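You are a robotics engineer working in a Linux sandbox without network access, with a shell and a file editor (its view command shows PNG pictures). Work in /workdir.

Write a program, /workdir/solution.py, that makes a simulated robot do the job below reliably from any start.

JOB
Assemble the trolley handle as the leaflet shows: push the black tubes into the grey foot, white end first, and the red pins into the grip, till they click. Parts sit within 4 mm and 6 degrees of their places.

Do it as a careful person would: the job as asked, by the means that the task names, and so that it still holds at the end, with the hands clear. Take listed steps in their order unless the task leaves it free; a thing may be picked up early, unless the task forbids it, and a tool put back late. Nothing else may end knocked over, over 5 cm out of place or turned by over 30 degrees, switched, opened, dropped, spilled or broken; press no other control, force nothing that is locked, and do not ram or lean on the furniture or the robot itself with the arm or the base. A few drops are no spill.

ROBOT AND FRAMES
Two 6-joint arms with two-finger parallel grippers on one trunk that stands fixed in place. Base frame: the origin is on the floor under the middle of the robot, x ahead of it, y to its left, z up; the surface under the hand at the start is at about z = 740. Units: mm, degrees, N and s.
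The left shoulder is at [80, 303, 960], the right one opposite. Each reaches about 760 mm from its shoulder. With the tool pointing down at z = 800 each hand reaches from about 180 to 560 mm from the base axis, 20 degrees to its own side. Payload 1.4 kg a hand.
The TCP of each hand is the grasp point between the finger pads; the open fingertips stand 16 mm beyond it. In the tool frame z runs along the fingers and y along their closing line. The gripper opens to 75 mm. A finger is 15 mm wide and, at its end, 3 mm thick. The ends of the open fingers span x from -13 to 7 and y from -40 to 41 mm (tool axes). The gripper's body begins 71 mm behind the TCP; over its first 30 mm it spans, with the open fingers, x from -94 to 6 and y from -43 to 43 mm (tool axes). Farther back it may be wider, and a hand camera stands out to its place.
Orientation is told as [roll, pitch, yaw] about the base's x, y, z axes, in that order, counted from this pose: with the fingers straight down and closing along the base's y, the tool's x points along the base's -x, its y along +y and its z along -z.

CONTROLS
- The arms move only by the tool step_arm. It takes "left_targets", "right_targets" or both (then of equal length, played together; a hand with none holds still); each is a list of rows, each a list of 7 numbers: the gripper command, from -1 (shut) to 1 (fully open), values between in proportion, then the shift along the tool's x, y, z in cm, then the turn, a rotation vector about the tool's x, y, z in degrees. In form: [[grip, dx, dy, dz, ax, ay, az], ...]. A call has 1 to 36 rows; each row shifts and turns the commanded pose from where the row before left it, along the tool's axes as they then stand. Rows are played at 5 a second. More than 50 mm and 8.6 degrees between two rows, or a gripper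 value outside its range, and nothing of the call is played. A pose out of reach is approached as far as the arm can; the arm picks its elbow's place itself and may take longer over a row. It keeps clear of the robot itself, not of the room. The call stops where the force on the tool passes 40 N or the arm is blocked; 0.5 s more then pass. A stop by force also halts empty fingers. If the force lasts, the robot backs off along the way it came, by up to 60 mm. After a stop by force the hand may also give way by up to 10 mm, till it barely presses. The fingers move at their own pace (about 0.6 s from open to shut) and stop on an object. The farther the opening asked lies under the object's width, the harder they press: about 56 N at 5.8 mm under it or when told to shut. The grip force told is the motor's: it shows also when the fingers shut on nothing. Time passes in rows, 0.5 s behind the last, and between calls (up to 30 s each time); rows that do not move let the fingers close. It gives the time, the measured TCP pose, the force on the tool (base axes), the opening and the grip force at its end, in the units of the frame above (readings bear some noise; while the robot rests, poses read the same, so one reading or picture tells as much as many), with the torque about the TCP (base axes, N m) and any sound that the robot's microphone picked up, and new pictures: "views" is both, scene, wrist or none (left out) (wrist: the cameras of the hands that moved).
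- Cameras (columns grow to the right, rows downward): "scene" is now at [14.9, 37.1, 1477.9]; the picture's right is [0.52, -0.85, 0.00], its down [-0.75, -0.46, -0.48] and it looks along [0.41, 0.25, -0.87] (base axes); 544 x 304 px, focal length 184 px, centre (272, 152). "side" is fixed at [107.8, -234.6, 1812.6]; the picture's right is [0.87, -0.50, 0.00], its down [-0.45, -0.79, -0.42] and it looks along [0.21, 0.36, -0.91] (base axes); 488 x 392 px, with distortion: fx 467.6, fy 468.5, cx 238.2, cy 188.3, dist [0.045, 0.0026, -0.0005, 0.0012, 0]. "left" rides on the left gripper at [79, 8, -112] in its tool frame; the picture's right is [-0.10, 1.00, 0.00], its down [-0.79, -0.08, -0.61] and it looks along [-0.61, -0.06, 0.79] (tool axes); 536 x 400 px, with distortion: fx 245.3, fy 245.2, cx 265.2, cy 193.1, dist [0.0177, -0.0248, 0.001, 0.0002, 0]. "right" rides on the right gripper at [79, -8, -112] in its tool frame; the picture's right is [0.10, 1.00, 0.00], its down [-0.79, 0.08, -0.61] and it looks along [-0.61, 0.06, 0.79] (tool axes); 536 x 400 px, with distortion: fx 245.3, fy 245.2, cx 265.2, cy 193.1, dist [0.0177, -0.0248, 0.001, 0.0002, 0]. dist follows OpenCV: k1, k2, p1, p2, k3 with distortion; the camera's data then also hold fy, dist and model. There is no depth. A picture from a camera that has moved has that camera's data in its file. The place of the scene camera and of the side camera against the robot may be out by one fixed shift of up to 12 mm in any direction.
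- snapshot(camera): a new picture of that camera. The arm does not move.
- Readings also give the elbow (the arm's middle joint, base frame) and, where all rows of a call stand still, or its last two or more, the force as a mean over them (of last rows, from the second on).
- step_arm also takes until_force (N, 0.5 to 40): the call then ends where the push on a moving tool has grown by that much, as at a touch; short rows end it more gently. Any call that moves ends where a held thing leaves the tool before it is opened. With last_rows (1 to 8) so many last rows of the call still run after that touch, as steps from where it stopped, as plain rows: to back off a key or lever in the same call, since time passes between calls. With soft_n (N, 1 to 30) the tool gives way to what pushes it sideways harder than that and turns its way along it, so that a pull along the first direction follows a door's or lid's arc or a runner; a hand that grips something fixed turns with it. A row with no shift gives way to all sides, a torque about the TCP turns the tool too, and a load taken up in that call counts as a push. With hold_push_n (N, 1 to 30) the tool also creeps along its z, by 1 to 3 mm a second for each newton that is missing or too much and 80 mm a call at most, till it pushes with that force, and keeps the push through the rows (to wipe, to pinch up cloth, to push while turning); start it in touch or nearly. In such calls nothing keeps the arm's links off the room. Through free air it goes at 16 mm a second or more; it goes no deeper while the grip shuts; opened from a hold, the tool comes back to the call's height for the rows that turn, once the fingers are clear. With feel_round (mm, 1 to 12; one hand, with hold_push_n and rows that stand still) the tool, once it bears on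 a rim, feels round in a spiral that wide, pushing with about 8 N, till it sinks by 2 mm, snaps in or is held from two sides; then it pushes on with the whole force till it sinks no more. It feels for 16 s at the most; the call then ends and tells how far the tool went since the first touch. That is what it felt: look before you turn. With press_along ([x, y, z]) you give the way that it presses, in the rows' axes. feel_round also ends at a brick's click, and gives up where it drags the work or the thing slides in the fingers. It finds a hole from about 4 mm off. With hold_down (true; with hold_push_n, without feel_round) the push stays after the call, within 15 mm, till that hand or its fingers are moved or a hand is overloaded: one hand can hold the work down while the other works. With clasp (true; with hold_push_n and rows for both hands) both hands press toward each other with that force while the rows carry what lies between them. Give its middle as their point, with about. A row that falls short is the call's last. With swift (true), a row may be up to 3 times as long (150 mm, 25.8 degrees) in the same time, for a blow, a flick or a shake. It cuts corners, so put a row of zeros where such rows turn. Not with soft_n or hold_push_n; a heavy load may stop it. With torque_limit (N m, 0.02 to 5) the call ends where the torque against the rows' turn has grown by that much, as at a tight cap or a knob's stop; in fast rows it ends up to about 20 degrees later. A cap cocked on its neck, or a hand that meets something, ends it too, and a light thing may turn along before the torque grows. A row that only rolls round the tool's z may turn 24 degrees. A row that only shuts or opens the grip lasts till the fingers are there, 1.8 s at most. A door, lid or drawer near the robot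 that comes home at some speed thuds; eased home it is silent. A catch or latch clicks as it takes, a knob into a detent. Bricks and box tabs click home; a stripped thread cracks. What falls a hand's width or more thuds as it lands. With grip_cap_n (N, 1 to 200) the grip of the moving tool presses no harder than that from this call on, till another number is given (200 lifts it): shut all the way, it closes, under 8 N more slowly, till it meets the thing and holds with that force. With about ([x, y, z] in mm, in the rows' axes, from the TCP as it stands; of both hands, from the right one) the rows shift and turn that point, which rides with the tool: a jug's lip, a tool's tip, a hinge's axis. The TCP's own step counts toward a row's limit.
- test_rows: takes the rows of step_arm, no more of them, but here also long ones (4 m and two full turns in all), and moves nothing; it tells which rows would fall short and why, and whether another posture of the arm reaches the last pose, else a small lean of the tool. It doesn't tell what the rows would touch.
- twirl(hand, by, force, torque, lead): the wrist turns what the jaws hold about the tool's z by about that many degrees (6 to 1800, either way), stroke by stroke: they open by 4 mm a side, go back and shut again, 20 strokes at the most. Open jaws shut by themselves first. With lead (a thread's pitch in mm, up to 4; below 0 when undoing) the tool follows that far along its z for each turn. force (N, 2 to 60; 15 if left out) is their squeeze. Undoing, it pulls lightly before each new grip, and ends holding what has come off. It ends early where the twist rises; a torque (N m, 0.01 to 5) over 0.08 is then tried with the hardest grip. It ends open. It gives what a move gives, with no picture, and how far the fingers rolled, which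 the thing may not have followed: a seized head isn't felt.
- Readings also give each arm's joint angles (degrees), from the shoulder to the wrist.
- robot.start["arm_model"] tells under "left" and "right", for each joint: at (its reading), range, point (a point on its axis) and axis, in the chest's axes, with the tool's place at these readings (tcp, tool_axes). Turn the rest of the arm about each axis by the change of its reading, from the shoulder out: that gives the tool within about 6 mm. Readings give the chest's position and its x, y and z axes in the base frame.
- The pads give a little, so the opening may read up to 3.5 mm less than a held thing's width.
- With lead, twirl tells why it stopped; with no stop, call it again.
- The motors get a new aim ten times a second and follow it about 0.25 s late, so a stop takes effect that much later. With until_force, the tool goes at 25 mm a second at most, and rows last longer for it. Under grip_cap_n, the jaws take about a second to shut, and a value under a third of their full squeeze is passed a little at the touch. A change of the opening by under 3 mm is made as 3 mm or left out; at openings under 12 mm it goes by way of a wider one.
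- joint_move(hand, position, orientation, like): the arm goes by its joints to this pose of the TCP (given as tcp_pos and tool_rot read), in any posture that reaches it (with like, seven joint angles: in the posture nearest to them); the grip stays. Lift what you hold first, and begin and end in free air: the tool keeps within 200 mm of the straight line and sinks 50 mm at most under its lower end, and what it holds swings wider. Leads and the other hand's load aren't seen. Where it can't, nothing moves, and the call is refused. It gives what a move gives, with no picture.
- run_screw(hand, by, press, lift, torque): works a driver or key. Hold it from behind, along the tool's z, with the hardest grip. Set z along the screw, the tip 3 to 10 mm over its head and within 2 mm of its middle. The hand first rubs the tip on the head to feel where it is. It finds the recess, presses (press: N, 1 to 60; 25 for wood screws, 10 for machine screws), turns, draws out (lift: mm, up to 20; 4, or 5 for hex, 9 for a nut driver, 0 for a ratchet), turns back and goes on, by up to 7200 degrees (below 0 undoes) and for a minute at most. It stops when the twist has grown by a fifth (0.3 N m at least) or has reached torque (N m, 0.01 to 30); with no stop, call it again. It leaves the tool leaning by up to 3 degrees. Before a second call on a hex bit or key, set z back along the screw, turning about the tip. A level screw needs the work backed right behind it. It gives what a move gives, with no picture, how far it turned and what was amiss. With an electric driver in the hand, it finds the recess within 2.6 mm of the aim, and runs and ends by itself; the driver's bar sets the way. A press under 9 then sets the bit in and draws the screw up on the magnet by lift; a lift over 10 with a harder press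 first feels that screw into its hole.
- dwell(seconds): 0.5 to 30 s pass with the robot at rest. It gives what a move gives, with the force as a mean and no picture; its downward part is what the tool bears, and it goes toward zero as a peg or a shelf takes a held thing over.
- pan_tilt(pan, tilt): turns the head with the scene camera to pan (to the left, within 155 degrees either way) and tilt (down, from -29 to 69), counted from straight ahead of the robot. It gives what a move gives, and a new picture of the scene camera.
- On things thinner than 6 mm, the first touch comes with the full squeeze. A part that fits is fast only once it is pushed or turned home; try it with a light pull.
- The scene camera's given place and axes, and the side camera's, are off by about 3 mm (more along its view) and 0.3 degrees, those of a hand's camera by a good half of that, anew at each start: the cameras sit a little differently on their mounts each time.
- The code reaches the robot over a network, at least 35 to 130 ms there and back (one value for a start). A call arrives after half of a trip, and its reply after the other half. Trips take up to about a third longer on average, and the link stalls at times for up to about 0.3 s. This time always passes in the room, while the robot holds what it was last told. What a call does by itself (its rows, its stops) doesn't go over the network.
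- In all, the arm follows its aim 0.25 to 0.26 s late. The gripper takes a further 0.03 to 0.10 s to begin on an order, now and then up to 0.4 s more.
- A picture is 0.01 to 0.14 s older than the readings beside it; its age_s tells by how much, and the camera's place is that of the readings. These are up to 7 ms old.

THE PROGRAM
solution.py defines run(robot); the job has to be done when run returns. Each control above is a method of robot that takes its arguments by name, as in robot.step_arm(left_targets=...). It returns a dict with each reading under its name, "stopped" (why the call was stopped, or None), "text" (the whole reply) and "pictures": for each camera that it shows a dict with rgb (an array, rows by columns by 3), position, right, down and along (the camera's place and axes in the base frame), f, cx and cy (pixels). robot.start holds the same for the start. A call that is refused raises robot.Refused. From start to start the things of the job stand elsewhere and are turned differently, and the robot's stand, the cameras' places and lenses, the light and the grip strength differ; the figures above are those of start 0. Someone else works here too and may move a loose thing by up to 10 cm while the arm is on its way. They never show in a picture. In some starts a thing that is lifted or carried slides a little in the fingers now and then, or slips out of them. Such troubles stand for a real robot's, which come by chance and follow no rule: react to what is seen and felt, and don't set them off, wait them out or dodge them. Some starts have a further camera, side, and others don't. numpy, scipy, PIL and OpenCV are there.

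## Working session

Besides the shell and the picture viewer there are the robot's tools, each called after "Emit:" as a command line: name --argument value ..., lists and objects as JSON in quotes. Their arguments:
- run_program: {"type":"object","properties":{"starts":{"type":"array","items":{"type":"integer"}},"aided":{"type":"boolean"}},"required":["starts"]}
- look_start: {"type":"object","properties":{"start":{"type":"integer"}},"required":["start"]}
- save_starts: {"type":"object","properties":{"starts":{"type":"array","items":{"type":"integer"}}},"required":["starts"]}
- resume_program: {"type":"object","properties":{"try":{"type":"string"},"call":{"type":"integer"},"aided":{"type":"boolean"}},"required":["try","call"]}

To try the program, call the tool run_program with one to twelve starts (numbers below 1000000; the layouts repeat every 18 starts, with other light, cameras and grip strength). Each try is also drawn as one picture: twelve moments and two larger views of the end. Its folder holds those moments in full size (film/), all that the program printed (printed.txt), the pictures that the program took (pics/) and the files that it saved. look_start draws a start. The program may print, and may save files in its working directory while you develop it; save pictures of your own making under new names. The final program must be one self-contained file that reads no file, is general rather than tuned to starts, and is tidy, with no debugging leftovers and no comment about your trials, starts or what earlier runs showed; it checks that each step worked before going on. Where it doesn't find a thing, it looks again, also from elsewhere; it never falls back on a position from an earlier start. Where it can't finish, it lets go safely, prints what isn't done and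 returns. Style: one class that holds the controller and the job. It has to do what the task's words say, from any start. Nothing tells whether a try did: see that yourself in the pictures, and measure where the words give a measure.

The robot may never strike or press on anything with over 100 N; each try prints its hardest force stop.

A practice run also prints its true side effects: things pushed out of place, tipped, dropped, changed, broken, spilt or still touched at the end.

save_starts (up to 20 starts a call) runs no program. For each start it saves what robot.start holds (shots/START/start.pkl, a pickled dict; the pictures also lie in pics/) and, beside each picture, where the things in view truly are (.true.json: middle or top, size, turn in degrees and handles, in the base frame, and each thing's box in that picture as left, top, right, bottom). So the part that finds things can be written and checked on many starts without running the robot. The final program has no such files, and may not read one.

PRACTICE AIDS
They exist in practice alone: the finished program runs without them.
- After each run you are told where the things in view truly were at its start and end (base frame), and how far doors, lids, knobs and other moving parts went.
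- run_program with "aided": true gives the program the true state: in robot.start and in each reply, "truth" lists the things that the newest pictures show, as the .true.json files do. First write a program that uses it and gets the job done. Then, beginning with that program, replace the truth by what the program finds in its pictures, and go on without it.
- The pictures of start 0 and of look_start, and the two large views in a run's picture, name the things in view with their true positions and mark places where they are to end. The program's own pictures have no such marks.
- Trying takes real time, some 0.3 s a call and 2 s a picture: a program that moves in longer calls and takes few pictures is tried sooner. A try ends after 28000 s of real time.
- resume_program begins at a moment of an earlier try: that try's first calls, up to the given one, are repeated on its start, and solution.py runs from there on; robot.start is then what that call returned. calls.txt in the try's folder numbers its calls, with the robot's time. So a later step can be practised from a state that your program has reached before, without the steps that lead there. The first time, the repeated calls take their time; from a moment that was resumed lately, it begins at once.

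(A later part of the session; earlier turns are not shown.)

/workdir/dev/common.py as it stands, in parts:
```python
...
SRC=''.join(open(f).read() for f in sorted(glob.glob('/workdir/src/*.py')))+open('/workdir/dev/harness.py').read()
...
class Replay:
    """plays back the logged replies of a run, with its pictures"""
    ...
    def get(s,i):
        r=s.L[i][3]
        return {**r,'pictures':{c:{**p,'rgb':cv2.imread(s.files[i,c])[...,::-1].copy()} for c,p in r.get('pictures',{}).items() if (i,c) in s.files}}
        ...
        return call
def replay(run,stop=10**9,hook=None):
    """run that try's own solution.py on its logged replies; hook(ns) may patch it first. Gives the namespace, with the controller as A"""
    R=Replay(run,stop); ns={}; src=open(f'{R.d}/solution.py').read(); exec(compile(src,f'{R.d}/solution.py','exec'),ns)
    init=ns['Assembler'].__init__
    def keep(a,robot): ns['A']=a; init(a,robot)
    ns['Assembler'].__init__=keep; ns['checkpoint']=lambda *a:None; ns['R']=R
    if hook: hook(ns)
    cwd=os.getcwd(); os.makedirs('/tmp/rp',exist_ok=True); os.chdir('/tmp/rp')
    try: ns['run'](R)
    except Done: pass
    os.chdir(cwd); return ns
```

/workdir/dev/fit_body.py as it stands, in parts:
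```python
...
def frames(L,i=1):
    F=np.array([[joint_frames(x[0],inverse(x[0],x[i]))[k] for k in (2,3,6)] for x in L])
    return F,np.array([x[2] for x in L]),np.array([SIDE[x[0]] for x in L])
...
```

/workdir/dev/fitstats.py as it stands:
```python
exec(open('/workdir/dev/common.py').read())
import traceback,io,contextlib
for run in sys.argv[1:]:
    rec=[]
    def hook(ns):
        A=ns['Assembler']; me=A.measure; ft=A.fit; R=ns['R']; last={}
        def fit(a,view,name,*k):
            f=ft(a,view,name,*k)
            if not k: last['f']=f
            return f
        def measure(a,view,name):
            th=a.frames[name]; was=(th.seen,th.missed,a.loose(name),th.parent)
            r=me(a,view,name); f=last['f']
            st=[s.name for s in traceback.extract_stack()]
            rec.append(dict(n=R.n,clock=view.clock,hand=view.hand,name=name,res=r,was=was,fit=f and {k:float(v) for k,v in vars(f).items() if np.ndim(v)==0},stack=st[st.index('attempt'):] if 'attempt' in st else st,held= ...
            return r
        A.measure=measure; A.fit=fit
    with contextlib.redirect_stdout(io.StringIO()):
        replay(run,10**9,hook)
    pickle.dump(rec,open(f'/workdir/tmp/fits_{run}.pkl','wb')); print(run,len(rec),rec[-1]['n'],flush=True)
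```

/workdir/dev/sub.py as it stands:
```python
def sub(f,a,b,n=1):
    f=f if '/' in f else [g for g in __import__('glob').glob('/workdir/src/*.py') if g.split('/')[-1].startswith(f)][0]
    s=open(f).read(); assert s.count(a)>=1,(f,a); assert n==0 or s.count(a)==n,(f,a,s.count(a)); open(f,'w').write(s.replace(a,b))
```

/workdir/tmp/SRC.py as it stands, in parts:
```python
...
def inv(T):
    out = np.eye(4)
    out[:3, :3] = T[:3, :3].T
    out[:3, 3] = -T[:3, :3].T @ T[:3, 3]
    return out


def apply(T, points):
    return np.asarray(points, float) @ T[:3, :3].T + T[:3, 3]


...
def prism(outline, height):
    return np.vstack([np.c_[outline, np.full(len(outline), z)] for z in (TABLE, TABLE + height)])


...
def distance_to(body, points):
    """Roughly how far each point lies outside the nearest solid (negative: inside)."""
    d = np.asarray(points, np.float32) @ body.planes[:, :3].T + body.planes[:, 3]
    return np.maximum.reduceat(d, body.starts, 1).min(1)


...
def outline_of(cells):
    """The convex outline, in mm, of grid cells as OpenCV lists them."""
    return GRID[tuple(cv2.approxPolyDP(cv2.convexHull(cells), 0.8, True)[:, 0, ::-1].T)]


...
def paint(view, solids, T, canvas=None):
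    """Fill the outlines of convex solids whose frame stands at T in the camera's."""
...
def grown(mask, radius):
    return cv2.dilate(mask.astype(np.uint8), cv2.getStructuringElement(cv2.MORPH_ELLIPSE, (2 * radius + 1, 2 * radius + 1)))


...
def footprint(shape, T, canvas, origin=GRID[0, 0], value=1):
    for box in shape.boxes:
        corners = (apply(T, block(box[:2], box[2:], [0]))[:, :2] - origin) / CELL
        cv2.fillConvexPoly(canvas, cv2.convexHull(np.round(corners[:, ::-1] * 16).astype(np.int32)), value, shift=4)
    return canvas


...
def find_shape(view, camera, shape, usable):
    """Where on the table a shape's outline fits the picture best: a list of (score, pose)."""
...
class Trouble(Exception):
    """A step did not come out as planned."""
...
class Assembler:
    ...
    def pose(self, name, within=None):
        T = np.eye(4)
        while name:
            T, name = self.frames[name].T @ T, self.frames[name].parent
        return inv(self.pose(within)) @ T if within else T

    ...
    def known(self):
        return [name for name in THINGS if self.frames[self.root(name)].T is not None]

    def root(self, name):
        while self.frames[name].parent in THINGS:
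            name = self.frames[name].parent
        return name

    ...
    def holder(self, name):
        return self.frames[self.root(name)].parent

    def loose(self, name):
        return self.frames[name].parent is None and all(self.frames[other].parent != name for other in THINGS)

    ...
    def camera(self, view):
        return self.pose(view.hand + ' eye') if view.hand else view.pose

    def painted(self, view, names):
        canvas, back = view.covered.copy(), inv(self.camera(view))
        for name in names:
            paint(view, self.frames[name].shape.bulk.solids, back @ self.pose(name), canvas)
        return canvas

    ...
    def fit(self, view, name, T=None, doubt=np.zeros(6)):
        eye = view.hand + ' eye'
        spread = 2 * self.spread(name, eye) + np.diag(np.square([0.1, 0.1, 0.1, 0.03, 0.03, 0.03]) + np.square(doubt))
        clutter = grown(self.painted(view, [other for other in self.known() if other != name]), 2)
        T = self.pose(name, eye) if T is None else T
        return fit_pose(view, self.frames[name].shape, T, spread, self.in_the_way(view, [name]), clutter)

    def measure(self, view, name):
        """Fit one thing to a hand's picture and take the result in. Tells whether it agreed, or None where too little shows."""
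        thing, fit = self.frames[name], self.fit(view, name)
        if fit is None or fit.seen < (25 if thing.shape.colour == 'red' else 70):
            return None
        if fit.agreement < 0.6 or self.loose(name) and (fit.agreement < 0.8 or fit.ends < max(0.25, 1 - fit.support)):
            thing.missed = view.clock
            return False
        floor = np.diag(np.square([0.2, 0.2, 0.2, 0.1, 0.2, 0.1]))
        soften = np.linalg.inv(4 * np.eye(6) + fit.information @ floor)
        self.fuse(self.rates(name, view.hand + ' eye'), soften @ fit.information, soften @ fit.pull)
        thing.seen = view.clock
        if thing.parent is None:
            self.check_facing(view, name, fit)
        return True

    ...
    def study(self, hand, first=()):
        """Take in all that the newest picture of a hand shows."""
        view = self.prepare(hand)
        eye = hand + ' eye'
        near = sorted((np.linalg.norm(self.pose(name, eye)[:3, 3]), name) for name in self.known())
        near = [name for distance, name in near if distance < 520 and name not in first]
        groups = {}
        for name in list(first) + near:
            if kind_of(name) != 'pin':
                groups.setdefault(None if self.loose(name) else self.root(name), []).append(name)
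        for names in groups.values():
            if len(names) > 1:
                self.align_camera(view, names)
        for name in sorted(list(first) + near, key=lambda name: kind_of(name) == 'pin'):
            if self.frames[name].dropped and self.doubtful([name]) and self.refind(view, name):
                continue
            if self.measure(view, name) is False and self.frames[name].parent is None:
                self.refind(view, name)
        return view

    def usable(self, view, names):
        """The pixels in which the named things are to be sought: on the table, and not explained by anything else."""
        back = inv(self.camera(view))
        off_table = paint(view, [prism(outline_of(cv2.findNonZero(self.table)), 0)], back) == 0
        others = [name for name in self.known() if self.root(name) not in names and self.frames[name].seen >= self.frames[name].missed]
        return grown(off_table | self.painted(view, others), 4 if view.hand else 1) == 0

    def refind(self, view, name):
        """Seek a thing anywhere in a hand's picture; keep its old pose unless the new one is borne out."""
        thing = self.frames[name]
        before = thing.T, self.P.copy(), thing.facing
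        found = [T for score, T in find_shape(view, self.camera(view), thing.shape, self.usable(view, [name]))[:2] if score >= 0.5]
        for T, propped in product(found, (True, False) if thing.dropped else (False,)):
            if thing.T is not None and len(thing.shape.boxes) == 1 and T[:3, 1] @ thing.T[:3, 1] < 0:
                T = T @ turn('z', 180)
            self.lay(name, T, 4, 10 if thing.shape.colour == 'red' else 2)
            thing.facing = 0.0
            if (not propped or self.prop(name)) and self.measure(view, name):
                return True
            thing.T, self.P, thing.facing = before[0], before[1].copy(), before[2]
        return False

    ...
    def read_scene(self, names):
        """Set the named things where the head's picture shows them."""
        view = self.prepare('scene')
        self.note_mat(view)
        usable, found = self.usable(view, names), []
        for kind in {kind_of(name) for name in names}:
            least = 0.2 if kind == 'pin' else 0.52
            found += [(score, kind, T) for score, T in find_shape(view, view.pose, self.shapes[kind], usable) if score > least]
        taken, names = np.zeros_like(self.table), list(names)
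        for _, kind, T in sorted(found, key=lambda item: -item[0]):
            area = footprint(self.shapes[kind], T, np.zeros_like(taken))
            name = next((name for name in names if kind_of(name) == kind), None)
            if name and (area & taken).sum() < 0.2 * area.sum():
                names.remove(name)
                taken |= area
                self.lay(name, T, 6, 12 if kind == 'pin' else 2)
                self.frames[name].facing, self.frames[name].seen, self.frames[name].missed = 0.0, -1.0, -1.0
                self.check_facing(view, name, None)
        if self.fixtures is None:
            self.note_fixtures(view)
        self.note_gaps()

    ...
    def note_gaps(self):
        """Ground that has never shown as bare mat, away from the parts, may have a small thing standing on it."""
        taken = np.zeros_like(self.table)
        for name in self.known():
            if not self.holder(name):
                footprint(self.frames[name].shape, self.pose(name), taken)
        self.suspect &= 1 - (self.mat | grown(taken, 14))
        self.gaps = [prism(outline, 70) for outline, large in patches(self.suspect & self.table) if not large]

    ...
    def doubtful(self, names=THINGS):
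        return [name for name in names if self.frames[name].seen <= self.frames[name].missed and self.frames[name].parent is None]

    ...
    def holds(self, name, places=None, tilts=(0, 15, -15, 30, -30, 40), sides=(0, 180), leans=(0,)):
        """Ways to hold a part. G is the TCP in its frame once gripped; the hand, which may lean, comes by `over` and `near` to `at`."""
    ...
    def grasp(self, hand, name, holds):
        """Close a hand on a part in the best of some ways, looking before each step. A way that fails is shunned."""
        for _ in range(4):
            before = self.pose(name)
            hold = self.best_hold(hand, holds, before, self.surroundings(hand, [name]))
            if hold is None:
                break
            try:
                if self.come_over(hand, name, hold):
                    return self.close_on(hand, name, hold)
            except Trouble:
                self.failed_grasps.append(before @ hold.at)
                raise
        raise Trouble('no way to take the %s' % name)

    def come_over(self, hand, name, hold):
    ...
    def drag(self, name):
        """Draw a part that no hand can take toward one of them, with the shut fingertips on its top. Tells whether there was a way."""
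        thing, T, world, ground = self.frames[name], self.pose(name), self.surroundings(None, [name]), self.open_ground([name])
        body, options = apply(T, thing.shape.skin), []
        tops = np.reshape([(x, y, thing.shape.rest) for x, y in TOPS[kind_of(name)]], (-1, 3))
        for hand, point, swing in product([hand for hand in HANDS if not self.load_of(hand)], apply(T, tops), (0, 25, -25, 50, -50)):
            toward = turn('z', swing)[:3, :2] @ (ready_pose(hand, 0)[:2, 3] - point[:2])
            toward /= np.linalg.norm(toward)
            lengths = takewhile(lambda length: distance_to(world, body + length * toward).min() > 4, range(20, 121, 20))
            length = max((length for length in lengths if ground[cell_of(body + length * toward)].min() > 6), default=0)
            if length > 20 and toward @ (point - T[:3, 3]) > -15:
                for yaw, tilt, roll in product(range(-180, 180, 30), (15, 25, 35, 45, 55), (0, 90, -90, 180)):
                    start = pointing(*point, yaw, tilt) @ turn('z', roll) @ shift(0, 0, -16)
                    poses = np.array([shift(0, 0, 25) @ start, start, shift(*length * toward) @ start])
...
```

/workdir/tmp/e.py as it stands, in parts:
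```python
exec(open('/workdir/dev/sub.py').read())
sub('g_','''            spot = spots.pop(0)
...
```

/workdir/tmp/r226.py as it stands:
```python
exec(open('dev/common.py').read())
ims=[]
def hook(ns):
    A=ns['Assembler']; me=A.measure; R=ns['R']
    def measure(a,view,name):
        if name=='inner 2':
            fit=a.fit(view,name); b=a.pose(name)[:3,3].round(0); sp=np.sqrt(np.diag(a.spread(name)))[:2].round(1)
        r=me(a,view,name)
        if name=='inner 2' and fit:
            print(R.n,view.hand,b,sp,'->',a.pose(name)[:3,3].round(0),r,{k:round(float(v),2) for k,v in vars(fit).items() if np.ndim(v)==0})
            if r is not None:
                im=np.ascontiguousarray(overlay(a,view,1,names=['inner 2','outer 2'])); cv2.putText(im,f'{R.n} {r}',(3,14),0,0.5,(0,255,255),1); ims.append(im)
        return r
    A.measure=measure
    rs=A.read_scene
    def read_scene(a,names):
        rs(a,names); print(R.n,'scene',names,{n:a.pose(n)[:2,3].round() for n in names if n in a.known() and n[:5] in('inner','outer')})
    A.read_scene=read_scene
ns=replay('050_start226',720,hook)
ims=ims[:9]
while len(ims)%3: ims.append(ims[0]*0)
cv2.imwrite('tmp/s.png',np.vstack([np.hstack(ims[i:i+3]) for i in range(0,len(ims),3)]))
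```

View /workdir/tmp/s.png

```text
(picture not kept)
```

```bash
cd /workdir && sed -n '95,312p' src/c_vision.py
```

```text
def pixel_rates(view, T, points):
    """How the points' pixels move with a twist of their frame."""
    p = apply(T, points)
    by_shift = np.stack([(project(view, p + 0.2 * way) - project(view, p)) / 0.2 for way in T[:3, :3].T], 2)
    return np.concatenate([by_shift, np.radians(np.cross(points[:, None], by_shift))], 2)


def visible_edges(view, shape, T, others=()):
    """The edge points that the camera sees of a shape at T; others lists (solids, pose, margin) of what may hide them."""
    eye = inv(T)[:3, 3]
    sight = eye - shape.point
    distance = np.linalg.norm(sight, axis=1)
    facing = np.einsum('nk,njk->nj', sight / distance[:, None], shape.faces)
    rim = (facing[:, 0] * facing[:, 1] < 0) & ~shape.hollow
    p = apply(T, shape.point)
    pixel = project(view, p)
    ok = np.where(shape.smooth, rim, facing.max(1) > np.where(shape.drawn, 0.25, 0.02))
    ok &= (p[:, 2] > 25) & (pixel > 5).all(1) & (pixel < view.size - 6).all(1)
    if shape.colour == 'silver':
        ok &= (shape.point[:, 2] > shape.rest - 0.1) | (np.abs(shape.point[:, 1]) > shape.boxes[0][3] - 0.1)
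    i = np.flatnonzero(ok)
    for body, pose, margin in others:
        if len(i):
            back = inv(pose)
            i = i[~ray_hits(body, back[:3, 3], apply(back, p[i]), 1 - 1 / distance[i], margin)]
    if len(i):
        i = i[~ray_hits(shape.body, eye, shape.point[i], 1 - 0.6 / distance[i], -0.1)]
    tangent = (project(view, apply(T, shape.point[i] + 0.2 * shape.along[i])) - pixel[i]) / 0.2
    span = np.linalg.norm(tangent, axis=1)
    i, tangent, span = i[span > 0.05], tangent[span > 0.05], span[span > 0.05]
    if len(i) < 6:
        return None
    tangent /= span[:, None]
    normal = np.c_[-tangent[:, 1], tangent[:, 0]]
    across = (np.c_[normal / view.focal, np.zeros(len(i))] * p[i, 2:]) @ T[:3, :3]
    solid = [ray_hits(shape.outline, eye, shape.point[i] + s * 1.2 * across, 9.0) for s in (1, -1)]
    normal[solid[0] & ~solid[1]] *= -1
    return NS(index=i, point=shape.point[i], pixel=pixel[i], normal=normal, tangent=tangent, border=solid[0] != solid[1],
              length=span * shape.length[i], grazing=(facing[i].max(1) < 0.25) & ~shape.smooth[i])


def ground_of(view, shape):
    """How much each pixel looks like the ground that this shape stands out from."""
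    return 1 - view.red if shape.colour == 'red' else view.mat


def edge_map(view, shape, blur):
    """Per pixel the slope of the ground and the doubled direction of any edge, both about 1 on a clean edge."""
    key = (shape.colour == 'red', blur)
    if key not in view.maps:
        ground = ground_of(view, shape)
        dx, dy = (cv2.Sobel(view.shades[..., :2], cv2.CV_32F, a, b) / 8 for a, b in ((1, 0), (0, 1)))
        power = (dx * dx + dy * dy).sum(2) + 20
        layers = [cv2.Sobel(ground, cv2.CV_32F, a, b) / 8 for a, b in ((1, 0), (0, 1))]
        layers += [(dx * dx - dy * dy).sum(2) / power / 3, (2 * dx * dy).sum(2) / power / 3]
        view.maps[key] = cv2.GaussianBlur(np.dstack(layers), (0, 0), blur) * np.float32(2.5 * np.hypot(blur, 1))
    return view.maps[key]


def search_pose(view, shape, T, edges, spread):
    """The twist, within a covariance, that lays these edges best on the picture's: sampling from coarse to fine."""
    rng = np.random.default_rng(0)
    weight = edges.length * np.where(edges.border, 1, 0.4)
    k = rng.choice(len(weight), 240, p=weight / weight.sum())
    point, normal = edges.point[k], edges.normal[k]
    wanted = np.c_[normal * edges.border[k, None], 0.5 * (normal[:, 0] ** 2 - normal[:, 1] ** 2), normal.prod(1)].astype(np.float32)
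    rates = pixel_rates(view, T, point)
    across = np.einsum('nk,nkj->nj', normal, rates)
    width = np.sqrt(np.einsum('ni,ij,nj->n', across, spread, across).mean())
    whiten = np.linalg.inv(np.linalg.cholesky(spread))
    best, cloud, count = np.zeros((1, 6)), spread, 2500 if width > 4 else 500
    for blur in [b for b in (6.0, 4.0, 2.5) if b < width / 1.5][:3] + [1.5, 1.0, 1.0]:
        twists = np.vstack([best, best[rng.integers(len(best), size=count)] + rng.multivariate_normal(np.zeros(6), cloud, count)])
        moved = point + twists[:, None, :3] + np.cross(np.radians(twists[:, None, 3:]), point)
        pixels = project(view, apply(T, moved).astype(np.float32))
        score = np.einsum('mnk,nk->m', lookup(edge_map(view, shape, blur), pixels), wanted) / len(k)
        score = score - 0.004 * ((twists @ whiten.T) ** 2).sum(1)
        order = np.argsort(-score)
        best, count = twists[order[:6]], 500
        cloud = 0.5 * np.cov(twists[order[:25]].T) + 0.001 * spread
    return best[0]


def match_edges(view, shape, edges, reach, crowded):
    """For each edge point the offset to the picture's nearest edge along its normal, and a weight."""
    steps = np.arange(-reach - 2.5, reach + 2.6, 0.5)
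    line = edges.pixel[:, None] + steps[None, :, None] * edges.normal[:, None]
    shades = sum(lookup(view.shades, line + t * edges.tangent[:, None]) for t in (-1.2, 0, 1.2)) / 3
    slope = (shades[:, 7:-3] - shades[:, 3:-7]) / 2
    linear = (np.maximum(shades[..., 0], 1) / 128) ** GAMMA * 64 / GAMMA
    strength, sharp = np.hypot(slope[..., 0], slope[..., 1]), np.hypot(linear[:, 7:-3] - linear[:, 3:-7], 0.5 * slope[..., 1])
    if shape.colour == 'red':
        strength = sharp = np.maximum(-slope[..., 2], 0) * edges.border[:, None]
    steps = steps[5:-5]
    peak = np.zeros(sharp.shape, bool)
    peak[:, 1:-1] = (sharp[:, 1:-1] >= sharp[:, :-2]) & (sharp[:, 1:-1] > sharp[:, 2:])
    trust = peak * (strength > 2) * strength ** 2 / (strength ** 2 + 25)
    rows, k = np.arange(len(trust)), np.clip((trust * np.exp(-(steps / reach) ** 2)).argmax(1), 1, len(steps) - 2)
    a, b, c = (sharp[rows, k + j] for j in (-1, 0, 1))
    offset = np.clip(steps[k] + 0.25 * (a - c) / np.minimum(a - 2 * b + c, -1e-6), -reach, reach)
    gaps = edges.pixel[:, None] - edges.pixel[None]
    aside, ahead = (np.abs(np.einsum('ijk,ik->ij', gaps, way)) for way in (edges.normal, edges.tangent))
    twin = ((aside > 0.3) & (aside < 2.2) & (ahead < edges.length / 2 + 0.5) & (np.abs(edges.normal @ edges.normal.T) > 0.9)).any(1)
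    weight = trust[rows, k] * edges.length * np.where(twin, 0.3 * edges.border, 1) * np.where(crowded, 0.5, 1)
    return offset, weight


def fit_pose(view, shape, T, spread, others, clutter):
    """Fit a shape to the picture, from the best pose that a search finds and from where it is thought to be."""
    edges = visible_edges(view, shape, T, others)
    if edges is None:
        return None
    starts = [(np.zeros(6), 0.05)]
    across = np.einsum('nk,nkj->nj', edges.normal, pixel_rates(view, T, edges.point))
    if np.einsum('ni,ij,nj->n', across, spread, across).max() > 1:
        starts.append((search_pose(view, shape, T, edges, spread), 0))
    fits = [(refine_pose(view, shape, T, twist, np.linalg.inv(spread), others, clutter), handicap) for twist, handicap in starts]
    return max(fits, key=lambda pair: pair[0].support + pair[0].agreement - pair[1] if pair[0] else -1)[0]


def refine_pose(view, shape, T, twist, prior, others, clutter):
    """Refine a twist on the picture's edges. Gives what they tell of it, and how well the outline and a tube's ends agree."""
    for reach in (3.0, 2.0, 1.5):
        now = T @ from_twist(twist)
        edges = visible_edges(view, shape, now, others)
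        if edges is None:
            return None
        outside = edges.pixel + 3 * edges.normal
        crowded = lookup(clutter, outside) > 0
        offset, weight = match_edges(view, shape, edges, reach, crowded)
        across = np.einsum('nk,nkj->nj', edges.normal, pixel_rates(view, now, edges.point))
        step = np.zeros(6)
        for _ in range(3):
            w = weight / (1 + ((offset - across @ step) / (0.3 * reach)) ** 2) ** 2
            information = across.T @ (across * w[:, None])
            pull = across.T @ (w * offset) + information @ twist
            step = np.linalg.solve(information + prior, pull) - twist
        twist = twist + step
    clear = edges.border & (~crowded | (shape.colour == 'red'))
    ground = ground_of(view, shape)
    contrast = lookup(ground, outside) - lookup(ground, edges.pixel - 2 * edges.normal)
    met = (weight > 0) & (np.abs(offset - across @ step) < 1)
    shown = met | (contrast > 0.5)
    seen = (edges.length * np.where(edges.grazing & ~shown, 0.3, 1))[clear].sum()
    lengthwise = np.abs(shape.along[edges.index, 1]) > 0.5
    ends = [edges.length * (kind & (s * edges.point[:, 1] > max(shape.boxes[0][3] - 19, 90))) for s in (1, -1)
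            for kind in (lengthwise & clear, ~lengthwise & (clear | ~edges.border & (weight > 0)))]
    sharp = met & (weight > 0.25 * edges.length) | edges.border & (contrast > 0.5)
    return NS(information=information, pull=pull, seen=seen, length=edges.length.sum(),
              ends=min([end @ sharp / end.sum() for end in ends if end.sum() > 12], default=1),
              agreement=edges.length[clear & shown].sum() / max(seen, 1e-6),
              support=(edges.length * met).sum() / edges.length.sum())


def top_view(view, camera, image, height):
    """A picture as it falls on the level plane at some height over the table."""
    points = apply(inv(camera), np.dstack([GRID, np.full(GRID.shape[:2], TABLE + height)]))
    return lookup(image.astype(np.float32), np.where(points[..., 2:] > 20, project(view, points), -9))


def footprint(shape, T, canvas, origin=GRID[0, 0], value=1):
    for box in shape.boxes:
        corners = (apply(T, block(box[:2], box[2:], [0]))[:, :2] - origin) / CELL
        cv2.fillConvexPoly(canvas, cv2.convexHull(np.round(corners[:, ::-1] * 16).astype(np.int32)), value, shift=4)
    return canvas


def stencil(shape, yaw, ring):
    """Weights of the cells inside a footprint and of those in a band round it."""
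    half = int((np.abs(shape.boxes).max() * 1.15 + ring) / CELL) + 2
    cells = np.stack(np.meshgrid(*[np.arange(-half, half + 1) * CELL] * 2, indexing='ij'), -1) @ turn('z', yaw)[:2, :2]
    gap = np.min([np.maximum(np.maximum(b[0] - cells[..., 0], cells[..., 0] - b[1]), np.maximum(b[2] - cells[..., 1], cells[..., 1] - b[3]))
                  for b in shape.boxes], 0)
    inside, band = ramp(gap, 0.5, -2.0), ramp(gap, 0, 2.5) * ramp(gap, ring + 1, ring - 1)
    return inside / inside.sum(), band / band.sum()


def find_shape(view, camera, shape, usable):
    """Where on the table a shape's outline fits the picture best: a list of (score, pose)."""
    wood = ramp(view.warmth, 1.4, 1.9) * (1 - view.red)
    neutral = (1 - view.mat) * (1 - view.red) * (1 - wood)
    solid = {'dark': neutral * np.maximum(ramp(view.light, 0.1, -0.15), 0.3), 'silver': neutral * ramp(view.light, -0.3, 0),
             'red': view.red, 'wood': wood}[shape.colour]
    heights = {'silver': [2 * shape.rest], 'red': [shape.rest]}.get(shape.colour, [0, 2 * shape.rest])
    known = np.min([top_view(view, camera, usable, h) for h in heights], 0)
    filled = np.min([top_view(view, camera, solid, h) for h in heights], 0) * known
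    if shape.colour == 'silver':
        covered = (top_view(view, camera, 1 - view.mat, heights[0]) * known > 0.5).astype(np.uint8)
        filled *= 1 - cv2.morphologyEx(covered, cv2.MORPH_OPEN, cv2.getStructuringElement(cv2.MORPH_ELLIPSE, (33, 33)))
    rows, columns = np.nonzero(cv2.blur(filled, (3, 3)) > 0.3)
    if not len(rows):
        return []
    window = np.s_[max(rows.min() - 20, 0):rows.max() + 20, max(columns.min() - 20, 0):columns.max() + 20]
    around = filled
    if shape.colour == 'red':
        around = np.maximum(filled, cv2.blur(top_view(view, camera, 1 - view.mat, 0), (25, 25)) * known - 0.25)
    evidence, bare = (filled + 0.3 * (1 - known))[window], (around + 0.15 * (1 - known))[window]
    ring = 4 if shape.colour == 'red' else 8

    def scores(yaw):
        inside, band = stencil(shape, yaw, ring)
        return (cv2.filter2D(evidence, -1, inside, borderType=cv2.BORDER_CONSTANT)
                - cv2.filter2D(bare, -1, band, borderType=cv2.BORDER_CONSTANT))

    mirrored = len(shape.boxes) == 1
    yaws = np.arange(-90, 90, 2.5) if mirrored else np.arange(-180, 180, 15.0 if shape.colour == 'red' else 4.0)
    best, best_yaw = np.full(evidence.shape, -9, np.float32), np.zeros(evidence.shape)
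    for yaw in yaws:
        score = scores(yaw)
        best_yaw[score > best] = yaw
        best = np.maximum(best, score)
    found = []
    for _ in range(5):
        cell = np.unravel_index(best.argmax(), best.shape)
        T = flat(*GRID[window][cell], TABLE + shape.rest, best_yaw[cell])
        found.append((float(best[cell]), T))
        best[grown(footprint(shape, T, np.zeros(best.shape, np.uint8), GRID[window][0, 0]), 6) > 0] = -9
    return found
```

```bash
cd /workdir; cat tmp/fitstats.txt; pgrep -af fitstats; md5sum solution.py; diff -rq src tmp/src_050 && echo same
```

```text
Traceback (most recent call last):
  File "/workdir/dev/fitstats.py", line 20, in <module>
    pickle.dump(rec,open(f'/workdir/tmp/fits_{run}.pkl','wb')); print(run,len(rec),rec[-1]['n'],flush=True)
                                                                ~~~~~^^^^^^^^^^^^^^^^^^^^^^^^^^^^^^^^^^^^^^
TypeError: print() got an unexpected keyword argument 'flush'
7c94abd51c09f1f2b61fe74539a3b325  solution.py
same
```

```bash
cd /workdir && sed -i "s/; print(run,len(rec),rec\[-1\]\['n'\],flush=True)/; sys.stdout.write(f\"{run} {len(rec)} {rec[-1]['n']}\\\\n\"); sys.stdout.flush()/" dev/fitstats.py && tail -2 dev/fitstats.py && (nohup python3 dev/fitstats.py 050_start225 050_start227 050_start228 050_start229 050_start230 050_start232 050_start233 050_start234 050_start235 > tmp/fitstats.txt 2>&1 &) ; grep -n -B6 -A8 "40 N\|force" runs/050_start230/notes.txt | cut -c1-200 | head -70; grep -n -B6 -A8 "40 N\|force" runs/050_start234/notes.txt | cut -c1-200 | head -40; tail -22 runs/050_start233/notes.txt | cut -c1-160
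```

```text
        replay(run,10**9,hook)
    pickle.dump(rec,open(f'/workdir/tmp/fits_{run}.pkl','wb')); sys.stdout.write(f"{run} {len(rec)} {rec[-1]['n']}\n"); sys.stdout.flush()
134-review grip 0.4
135-CK 5grip call 515 t 832.8
136-[515 833s] join pin 2 65.0
137-[515 833s] fetch pin 2
138-[515 833s] shift_part right pin 2
139-[517 837s] grasp right pin 2
140:PRINT Trouble: stopped in row 6 (right hand): the force on the tool passed its limit at 40 N (the readings are from after the stop); the commanded pose is now the measured one
141-   at Trouble attempt:2069 > fit_next:2091 > join:2037 > enter_pin:2015 > fetch:1782 > relocate:1608 > shift_part:1531 > lay_down:1538 > move:1190 > follow:1177 > send:1127 > step:1150
142-[535 862s] recover
143-[540 868s] release right
144-[544 874s] set_command right
145-[545 875s] set_command left
146-[546 876s] search
147-[546 876s] join pin 2 65.0
148-[546 876s] fetch pin 2
--
166-shove 20 0 [649] off [ 0.3 21.4 -0.2] rot [-0.2 -0.1  0. ] FR [0.2, -0.6, 0.3] FL [-1.2, 0.5, 0.4] w 0.0 13.2
167-shove 14 0.3 [650] off [-0.3 16.2 -0.4] rot [-0.2  0.2  0.3] FR [-0.3, -0.9, 1.8] FL [-0.1, 0.8, 1.4] w 0.0 13.2
168-shove 8 4 [651] off [-0.1  9.6 -0.7] rot [ 0.1 -0.2  0.5] FR [0.1, -0.4, 0.3] FL [-0.8, 0.2, -0.4] w 0.0 13.2
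169-[652 1044s] slide pin 1 -65.0 6
170-[652 1044s] release right
171-[657 1054s] snap_home pin 1 -65.0
172:PRINT Trouble: stopped in row 6 (right hand): the force on the tool passed its limit at 40 N (the readings are from after the stop); the commanded pose is now the measured one
173-   at Trouble attempt:2069 > fit_next:2091 > join:2046 > snap_home:1945 > press:2192 > press:1862 > follow:1177 > send:1127 > step:1150
174-[669 1074s] recover
175-[669 1074s] release right
176-[671 1077s] set_command right
177-[672 1078s] set_command left
178-[673 1079s] search
179-[673 1079s] join pin 1 -65.0
180-review pin 1 -1.8
173-shove 14 0.3 [696] off [-0.6 16.8 -0.3] rot [-0.   0.   0.4] FR [-1.2, -0.7, 0.8] FL [-1.0, 0.6, 0.4] w 0.0 13.3
174-shove 8 4 [697] off [-1.7  9.3  0.4] rot [-0.2  0.1  0.2] FR [-0.6, -0.6, -0.2] FL [-1.7, 0.1, 0.6] w 0.0 13.3
175-[698 1145s] slide pin 1 -65.0 6
176-[698 1145s] release right
177-[703 1155s] snap_home pin 1 -65.0
178-press [715] 13.0 skew [ 0. -0.] stroke 7.9 tips [ 1.4  1.7 -0.5] 
179:PRINT Trouble: stopped in row 7 (right hand): the force on the tool passed its limit at 40 N (the readings are from after the stop); the commanded pose is now the measured one
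180-   at Trouble attempt:2069 > fit_next:2091 > join:2046 > snap_home:1945 > press:2192 > press:1862 > follow:1177 > send:1127 > step:1150
181-[727 1191s] recover
182-[727 1191s] release right
183-[729 1195s] set_command right
184-[730 1195s] set_command left
185-[731 1196s] search
186-[731 1196s] join pin 1 -65.0
187-review pin 1 -1.9
[947 1427s] join bezel 0
review bezel 0.7
[950 1430s] join grip 0
review grip 1.3
[953 1434s] grasp left foot
[961 1449s] grasp right grip
[968 1461s] slide grip 0 8
[968 1461s] push_home grip 0
shove -2 4 [969] off [-0.9 -1.8  0.2] rot [0.1 0.1 0.1] FR [-1.1, 0.3, 2.1] FL [4.0, -3.3, 17.4] w 35.2 32.2
shove -4 7 [970] off [-0.2 -3.1  0.2] rot [-0.1  0.2  0.3] FR [-1.4, -0.9, 0.5] FL [-0.9, 1.5, 16.5] w 35.2 32.2
shove -5 9 [971] off [-0.  -3.3  0.3] rot [-0.  -0.   0.3] FR [-0.1, -1.9, 3.4] FL [-1.8, 3.0, 15.7] w 35.2 32.2
[971 1468s] release right
[974 1473s] release left
review grip -1.7
[980 1482s] join pin 1 -65.0
review pin 1 -1.0
[983 1486s] join pin 2 65.0
review pin 2 -1.5
CK inspect call 986 t 1489.0
PRINT DONE
cpu 119
CK end call 990 t 1499.1
```

```bash
cd /workdir && python3 - <<'E'
exec(open('dev/common.py').read())
R=Replay('050_start230')
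for i,l in enumerate(R.L):
    if 522<=l[0]<=546 and 'clock' in l[3]:
        r=l[3]; _p=sys.stdout.write(f"{l[0]} {l[1]} {r['clock']:.0f} {np.round(r['right_tcp_pos'])} {np.round(r['right_tool_rot'])} F {r['right_ft_force']} w {r['right_gripper_width']} {[R.files.get((i,c),'').split('/')[-1] for c in r.get('pictures',{})]} {r.get('stopped') and r['stopped'][:40]}\n")
E
```

```text
522 step_arm 843 [520.  -3. 781.] [ -2. -18.  70.] F [-0.8, -0.6, 1.0] w 37.0 ['576_right.png'] None
523 step_arm 845 [520.  -2. 761.] [ -2. -18.  70.] F [-1.2, -1.4, 0.3] w 37.0 [] None
524 step_arm 847 [522.  -1. 761.] [ -2. -19.  70.] F [2.7, 1.8, -0.2] w 13.4 [] None
525 step_arm 849 [524.  -2. 820.] [ -2. -20.  70.] F [-0.8, -0.4, -0.6] w 13.2 [] None
526 step_arm 850 [524.  -2. 820.] [ -2. -20.  70.] F [-0.8, -1.4, -1.3] w 13.2 ['580_right.png'] None
528 step_arm 853 [463. -66. 812.] [ -0. -20.  19.] F [1.8, 2.0, -0.9] w 13.2 [] None
529 step_arm 854 [463. -66. 812.] [ -0. -20.  19.] F [1.8, 0.8, 0.0] w 13.2 ['583_right.png'] None
530 step_arm 856 [463. -66. 770.] [ -0. -20.  19.] F [0.2, 0.9, 2.0] w 13.2 [] None
531 step_arm 857 [460. -68. 764.] [ -0. -20.  18.] F [-1.5, -0.9, 1.3] w 13.2 [] None
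532 step_arm 858 [460. -68. 764.] [ -0. -20.  18.] F [-0.7, -0.4, -0.9] w 13.2 [] None
533 step_arm 859 [463. -67. 768.] [ -0. -20.  18.] F [1.4, 0.6, -0.5] w 13.2 [] None
534 step_arm 860 [462. -66. 768.] [ -0. -20.  19.] F [-0.9, -0.9, -0.6] w 13.2 [] None
535 step_arm 862 [462. -66. 761.] [ -0. -20.  19.] F [1.1, 1.4, -0.7] w 13.2 [] stopped in row 6 (right hand): the force
537 step_arm 864 [464. -66. 812.] [ -0. -20.  19.] F [0.2, 0.6, -1.0] w 13.2 [] None
538 step_arm 864 [463. -66. 812.] [ -0. -20.  19.] F [0.4, -0.1, -1.2] w 13.2 ['592_right.png'] None
539 step_arm 867 [462. -64. 768.] [ -0. -20.  19.] F [-0.8, -0.5, 0.3] w 13.2 [] None
540 step_arm 868 [463. -65. 760.] [ -0. -20.  19.] F [-0.1, -0.3, 1.6] w 13.2 [] None
541 step_arm 870 [462. -64. 760.] [  0. -20.  19.] F [-0.6, -0.3, 1.2] w 13.4 [] None
542 step_arm 871 [462. -64. 760.] [ -0. -20.  19.] F [1.0, 0.7, 1.8] w 29.1 [] None
543 step_arm 873 [462. -68. 818.] [ -0. -20.  19.] F [-0.6, -0.7, -1.4] w 29.1 [] None
544 step_arm 874 [461. -68. 818.] [ -0. -20.  19.] F [0.6, 0.4, -1.4] w 29.1 ['598_right.png'] None
545 joint_move 875 [461. -67. 818.] [ -0. -20.  19.] F [1.3, 0.7, -0.6] w 29.1 [] None
546 joint_move 876 [461. -68. 818.] [ -0. -20.  19.] F [-0.5, 0.7, -0.8] w 29.1 [] None
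```

```bash
cd /workdir && python3 - <<'E'
exec(open('dev/sub.py').read())
# 231
sub('e_','''        if fit.agreement < 0.6 or self.loose(name) and (fit.agreement < 0.8 or fit.ends < max(0.25, 1 - fit.support)):
''','''        strict = self.loose(name) or self.doubtful([name])
        if fit.agreement < 0.6 or strict and (fit.agreement < 0.8 or fit.ends < max(0.25, 1 - fit.support)):
''')
sub('e_','''            if self.measure(view, name) is False and self.frames[name].parent is None:
                self.refind(view, name)
        return view
''','''            if self.measure(view, name) is False and self.frames[name].parent is None and not self.vouched(view, name):
                self.refind(view, name)
        return view

    def vouched(self, view, name):
        """Whether a cross-piece that is joined to a thing shows where it should, so that the thing cannot have moved."""
        fits = (self.fit(view, other) for other in ('bezel', 'grip') if self.frames[other].parent == name)
        return any(fit and fit.seen > 150 and fit.agreement > 0.8 for fit in fits)
''')
# 226
sub('e_','''    def usable(self, view, names):
        """The pixels in which the named things are to be sought: on the table, and not explained by anything else."""
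        back = inv(self.camera(view))
        off_table = paint(view, [prism(outline_of(cv2.findNonZero(self.table)), 0)], back) == 0
        others = [name for name in self.known() if self.root(name) not in names and self.frames[name].seen >= self.frames[name].missed]
        return grown(off_table | self.painted(view, others), 4 if view.hand else 1) == 0
''','''    def ground_under(self, names):
        """The cells of the table that the named things lie on."""
        cells = np.zeros_like(self.table)
        for name in names:
            if not self.holder(name):
                footprint(self.frames[name].shape, self.pose(name), cells)
        return cells

    def whereabouts(self, view, names):
        """Where the named things are to be sought: the pixels on the table that nothing else explains, and the cells that are taken."""
        back = inv(self.camera(view))
        off_table = paint(view, [prism(outline_of(cv2.findNonZero(self.table)), 0)], back) == 0
        others = [name for name in self.known() if self.root(name) not in names and self.frames[name].seen >= self.frames[name].missed]
        on_top = any(self.frames[name].dropped for name in names)
        return grown(off_table | self.painted(view, others), 4 if view.hand else 1) == 0, self.ground_under([] if on_top else others)
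''')
sub('e_','''find_shape(view, self.camera(view), thing.shape, self.usable(view, [name]))[:2]''','''find_shape(view, self.camera(view), thing.shape, *self.whereabouts(view, [name]))[:2]''')
sub('e_','''        usable, found = self.usable(view, names), []
''','''        (usable, taken), found, names = self.whereabouts(view, names), [], list(names)
''')
sub('e_','''self.shapes[kind], usable) if score > least]
        taken, names = np.zeros_like(self.table), list(names)
''','''self.shapes[kind], usable, taken) if score > least]
''')
sub('e_','''        taken = np.zeros_like(self.table)
        for name in self.known():
            if not self.holder(name):
                footprint(self.frames[name].shape, self.pose(name), taken)
        self.suspect &= 1 - (self.mat | grown(taken, 14))
''','''        self.suspect &= 1 - (self.mat | grown(self.ground_under(self.known()), 14))
''')
sub('c_','def find_shape(view, camera, shape, usable):','def find_shape(view, camera, shape, usable, taken):')
sub('c_','evidence, bare = (filled + 0.3 * (1 - known))[window]','evidence, bare = (filled + 0.3 * (1 - known) - taken)[window]')
sub('g_','''        body, options = apply(T, thing.shape.skin), []
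''','''        body, options = apply(T, thing.shape.skin), []
        body = body[distance_to(world, body) > min(4, np.median(distance_to(world, body)))]
''')
sub('g_','''        raise Trouble('no way to take the %s' % name)
''','''        self.failed_grasps += [self.pose(name) @ hold.at for hold in holds[:1]]
        raise Trouble('no way to take the %s' % name)
''')
E
grep -n "usable" src/*.py dev/*.py | cut -c1-170; grep -n "def distance_to" -A16 src/*.py; cat tmp/fitstats.txt
```

```text
src/c_vision.py:272:def find_shape(view, camera, shape, usable, taken):
src/c_vision.py:279:    known = np.min([top_view(view, camera, usable, h) for h in heights], 0)
src/e_see.py:176:        (usable, taken), found, names = self.whereabouts(view, names), [], list(names)
src/e_see.py:179:            found += [(score, kind, T) for score, T in find_shape(view, view.pose, self.shapes[kind], usable, taken) if score > least]
src/b_shapes.py:69:def distance_to(body, points):
src/b_shapes.py-70-    """Roughly how far each point lies outside the nearest solid (negative: inside)."""
src/b_shapes.py-71-    d = np.asarray(points, np.float32) @ body.planes[:, :3].T + body.planes[:, 3]
src/b_shapes.py-72-    return np.maximum.reduceat(d, body.starts, 1).min(1)
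src/b_shapes.py-73-
src/b_shapes.py-74-
src/b_shapes.py-75-def ray_hits(body, eye, points, reach, grow=0.0):
src/b_shapes.py-76-    """Whether the line from the eye toward each point meets a solid within `reach` times the way to the point."""
src/b_shapes.py-77-    normals = body.planes[:, :3]
src/b_shapes.py-78-    gap = (grow - normals @ eye - body.planes[:, 3]).astype(np.float32)
src/b_shapes.py-79-    rate = (points - eye).astype(np.float32) @ normals.T
src/b_shapes.py-80-    t = gap / np.where(np.abs(rate) < 1e-6, 1e-6, rate)
src/b_shapes.py-81-    enter = np.maximum.reduceat(np.where(rate <= -1e-6, t, 0), body.starts, 1)
src/b_shapes.py-82-    leave = np.minimum.reduceat(np.where(rate <= -1e-6, np.inf, t), body.starts, 1)
src/b_shapes.py-83-    return ((enter < leave) & (enter < np.reshape(reach, (-1, 1)))).any(1)
src/b_shapes.py-84-
src/b_shapes.py-85-
```

```bash
cd /workdir && python3 - <<'E'
exec(open('dev/sub.py').read())
sub('g_','''        body = body[distance_to(world, body) > min(4, np.median(distance_to(world, body)))]
''','''        clearance = distance_to(world, body)
        body = body[clearance > min(4, np.median(clearance))]
''')
s=open('dev/common.py').read()
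s=s.replace("def replay(run,stop=10**9,hook=None):","def replay(run,stop=10**9,hook=None,new=False):").replace("src=open(f'{R.d}/solution.py').read();","src=SRC if new else open(f'{R.d}/solution.py').read();")
open('dev/common.py','w').write(s)
E
sed -i "s/ns=replay('050_start226',720,hook)/ns=replay('050_start226',50,hook,True)/" tmp/r226.py; python3 tmp/r226.py 2>&1 | grep -v '^\[\|^shove\|^press\|^CK\|^review\|^site' | cut -c1-250 | tail; cat dev/harness.py | head -120
```

```text
Traceback (most recent call last):
  File "/workdir/tmp/r226.py", line 19, in <module>
    ns=replay('050_start226',50,hook,True)
  File "<string>", line 79, in replay
KeyError: 'run'


# ================= practice harness (not part of the final program)
import pickle, time, traceback, os, sys
np.set_printoptions(precision=1, suppress=True, linewidth=220)
KIND = {'handle foot': 'foot', 'guide bezel': 'bezel', 'hand grip': 'grip', 'outer tube': 'outer', 'inner tube': 'inner', 'lock pin': 'pin', 'pin block': 'block'}
class Spy:
    Refused = Exception
    def __init__(s, robot, n=0):
        s.robot, s.n, s.start, s.log = robot, n, robot.start, []
        s.Refused = getattr(robot, 'Refused', Exception)
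        s.keep('start', {}, robot.start)
    def keep(s, name, kw, r):
        s.log.append((s.n, name, kw, {**r, 'pictures': {k: {a: b for a, b in p.items() if a != 'rgb'} for k, p in r.get('pictures', {}).items()}}))
    def __getattr__(s, name):
        def call(**kw):
            r = getattr(s.robot, name)(**kw); s.n += 1; s.keep(name, kw, r); return r
        return call
LOG = []
def note(*a):
    LOG.append(' '.join(str(x) for x in a))
def state_of(a):
    st = {k: v for k, v in vars(a).items() if k not in ('robot', 'views', 'shapes', 'frames', 'reply', 'finger_skin', 'arm_skin')}
    st['frames'] = {k: {x: y for x, y in vars(f).items() if x != 'shape'} for k, f in a.frames.items()}
    return st
def restore(a, st):
    st = pickle.loads(pickle.dumps(st))
    for k, f in st.pop('frames').items(): vars(a.frames[k]).update(f)
    vars(a).update(st)
def checkpoint(a, tag):
    pickle.dump((a.robot.n, state_of(a)), open(f'ck_{tag}.pkl', 'wb')); note('CK', tag, 'call', a.robot.n, 't', a.reply['clock'])
def truth_of(a, name):
    T = a.pose(name); c = [t for t in a.reply.get('truth', []) if KIND.get(t['name']) == kind_of(name)]
    return min(c, key=lambda t: np.linalg.norm(np.array(t['centre']) - T[:3, 3])) if c else None
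def tell(a, *names):
    out = ''
    for n in names:
        t = truth_of(a, n); T = a.pose(n)
        out += f" | {n} est {T[:3, 3]} y{yaw_of(T):.1f}" + (f" true {t['centre']} y{t['yaw']} t{t.get('tilt')} z{t['foot_top_z']}" if t else '')
    return out
def traced(cls, names):
    for n in names:
        def wrapit(f, n):
            def g(self, *args, **kw):
                note(f'[{self.robot.n} {self.reply["clock"]:.0f}s]', n, *[x for x in args if isinstance(x, (str, int, float))])
                return f(self, *args, **kw)
            return g
        if hasattr(cls, n): setattr(cls, n, wrapit(getattr(cls, n), n))
def drive(robot, body, ck=None):
    n, st = pickle.load(open(ck, 'rb')) if ck else (0, None)
    spy = Spy(robot, n); t0 = time.process_time()
    if ck:
        first = dict(robot.start, pictures={})
        a = Assembler(NS(start=first)); a.robot = spy; restore(a, st); a.take(first)
    else:
        a = Assembler(spy)
    try:
        body(a)
    except Exception:
        tb = traceback.extract_tb(sys.exc_info()[2]); print('EXC', repr(sys.exc_info()[1]), ' > '.join(f'{f.name}:{f.lineno}' for f in tb if f.name != 'g'))
    note('cpu', round(time.process_time() - t0))
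    checkpoint(a, 'end')
    pickle.dump(spy.log, open('log.pkl', 'wb')); open('notes.txt', 'w').write('\n'.join(LOG) + '\n')
def status(a, name, x, tag=''):
    r = a.reply; rel = to_twist(inv(a.seat(name, x)) @ a.pose(name)); extra = [l for l in r['text'].split('\n') if 'click' in l or 'sound' in l or 'heard' in l]
    note(tag, f'[{a.robot.n}]', 'off', a.offset(name, x), 'rot', rel[3:], 'FR', r['right_ft_force'], 'FL', r['left_ft_force'], 'w', r['left_gripper_width'], r['right_gripper_width'], *extra)
def truth_rel(a, name, x):
    f, t = truth_of(a, 'foot'), truth_of(a, name)
    if f and t:
        d = apply(inv(flat(*f['centre'], f['yaw'])), t['centre']); s = a.spread(name, 'foot')
        note('     true', d, 'yaw', t['yaw'], f['yaw'], 'z', t['foot_top_z'], f['foot_top_z'], 'est', a.pose(name, 'foot')[:3, 3], 'sd', np.sqrt(np.diag(s)).round(2).tolist())
_print = print
def print(*a):
    note('PRINT', *a); _print(*a)
```

```bash
cd /workdir && cat mk.sh final.sh; ls dev/main* src/ ; sed -i "s|src=SRC if new else|src=SRC+open('/workdir/dev/main.py').read() if new else|" dev/common.py; cat dev/main.py 2>/dev/null | head -70
```

```text
#!/bin/sh
cd /workdir && cat src/*.py dev/harness.py ${1:-tmp/main.py} > solution.py && python3 -c "
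ns={}; exec(compile(open('solution.py').read(),'solution.py','exec'),ns); ns['run']; print('ok')"
#!/bin/sh
cd /workdir && { cat src/*.py; printf '\n\ndef run(robot):\n    Assembler(robot).assemble()\n'; } > solution.py && python3 -c "
ns={}; exec(compile(open('solution.py').read(),'solution.py','exec'),ns); ns['run']; print('ok')"
dev/main_bak.py

src/:
a_geo.py
b_shapes.py
c_vision.py
d_state.py
e_see.py
f_move.py
g_plan.py
h_job.py
i_run.py
```

```bash
cd /workdir && sed -i "s|/workdir/dev/main.py|/workdir/tmp/main.py|" dev/common.py; cat tmp/main.py; python3 tmp/r226.py 2>&1 | grep -v '^\[\|^shove\|^press\|^CK\|^review\|^site' | cut -c1-250 | tail
```

```text
traced(Assembler, ['survey', 'search', 'grasp', 'release', 'shift_part', 'overview', 'fetch', 'recover', 'join', 'engage', 'slide', 'push_home', 'snap_home', 'set_command', 'inspect', 'drag', 'set_free', 'put_aside', 'bring_back'])
class Dbg:
    def shove(a, name, x, gap, force, *r):
        d = _shove(a, name, x, gap, force, *r); status(a, name, x, f'shove {gap:.0f} {force}'); return d
    def press(a, T, line, stroke, force, *r):
        _press(a, T, line, stroke, force, *r)
        if r: note(f'press [{a.robot.n}]', force, 'skew', r[0] * 100, 'stroke %.1f' % stroke, 'tips', apply(inv(line) @ a.pose('right'), (0, 0, 16)), 'SNAP' * a.snapped)
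    def watch(a, name):
        _watch(a, name); truth_rel(a, name, 0)
    def review(a, name):
        g = _review(a, name); note('review', name, round(g, 1)); truth_rel(a, name, 0); return g
_shove, _watch, _press, _review = Assembler.shove, Assembler.watch, Assembler.press, Assembler.review
Assembler.shove, Assembler.watch, Assembler.press, Assembler.review = Dbg.shove, Dbg.watch, Dbg.press, Dbg.review
def must(a, *args):
    if not a.attempt(*args): raise Trouble('gave up')
_pr = print
def print(*x):
    _pr(*x)
    if sys.exc_info()[0]: note('   at', sys.exc_info()[0].__name__, ' > '.join(f'{f.name}:{f.lineno}' for f in traceback.extract_tb(sys.exc_info()[2]) if f.name != 'g'))
def body(a):
    if a.site is None:
        must(a, a.survey); checkpoint(a, 'survey')
        must(a, a.place_foot); note('site', a.site[:3, 3], yaw_of(a.site)); checkpoint(a, 'foot')
    for k, (kind, x) in enumerate(STEPS):
        if not any(a.frames[n].home and a.frames[n].line == x and kind_of(n) == kind for n in PARTS):
            must(a, a.fit_next, kind, x); checkpoint(a, f'{k}{kind}')
    must(a, a.inspect); checkpoint(a, 'inspect'); must(a, a.clear_hands); print('DONE')
def run(robot): drive(robot, body)
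5 scene ('foot', 'outer 1', 'outer 2', 'bezel', 'inner 1', 'inner 2', 'grip', 'pin 1', 'pin 2', 'block') {'outer 1': array([255., 330.]), 'inner 1': array([305.,  15.])}
36 scene ['outer 2', 'inner 2'] {}
45 left [175.   5. 746.] [4. 4.] -> [174.   5. 747.] True {'seen': 346.9, 'length': 371.21, 'ends': 0.87, 'agreement': 1.0, 'support': 0.96}
Trouble: the right arm did not follow
replay diverged at 50 joint_move step_arm
```

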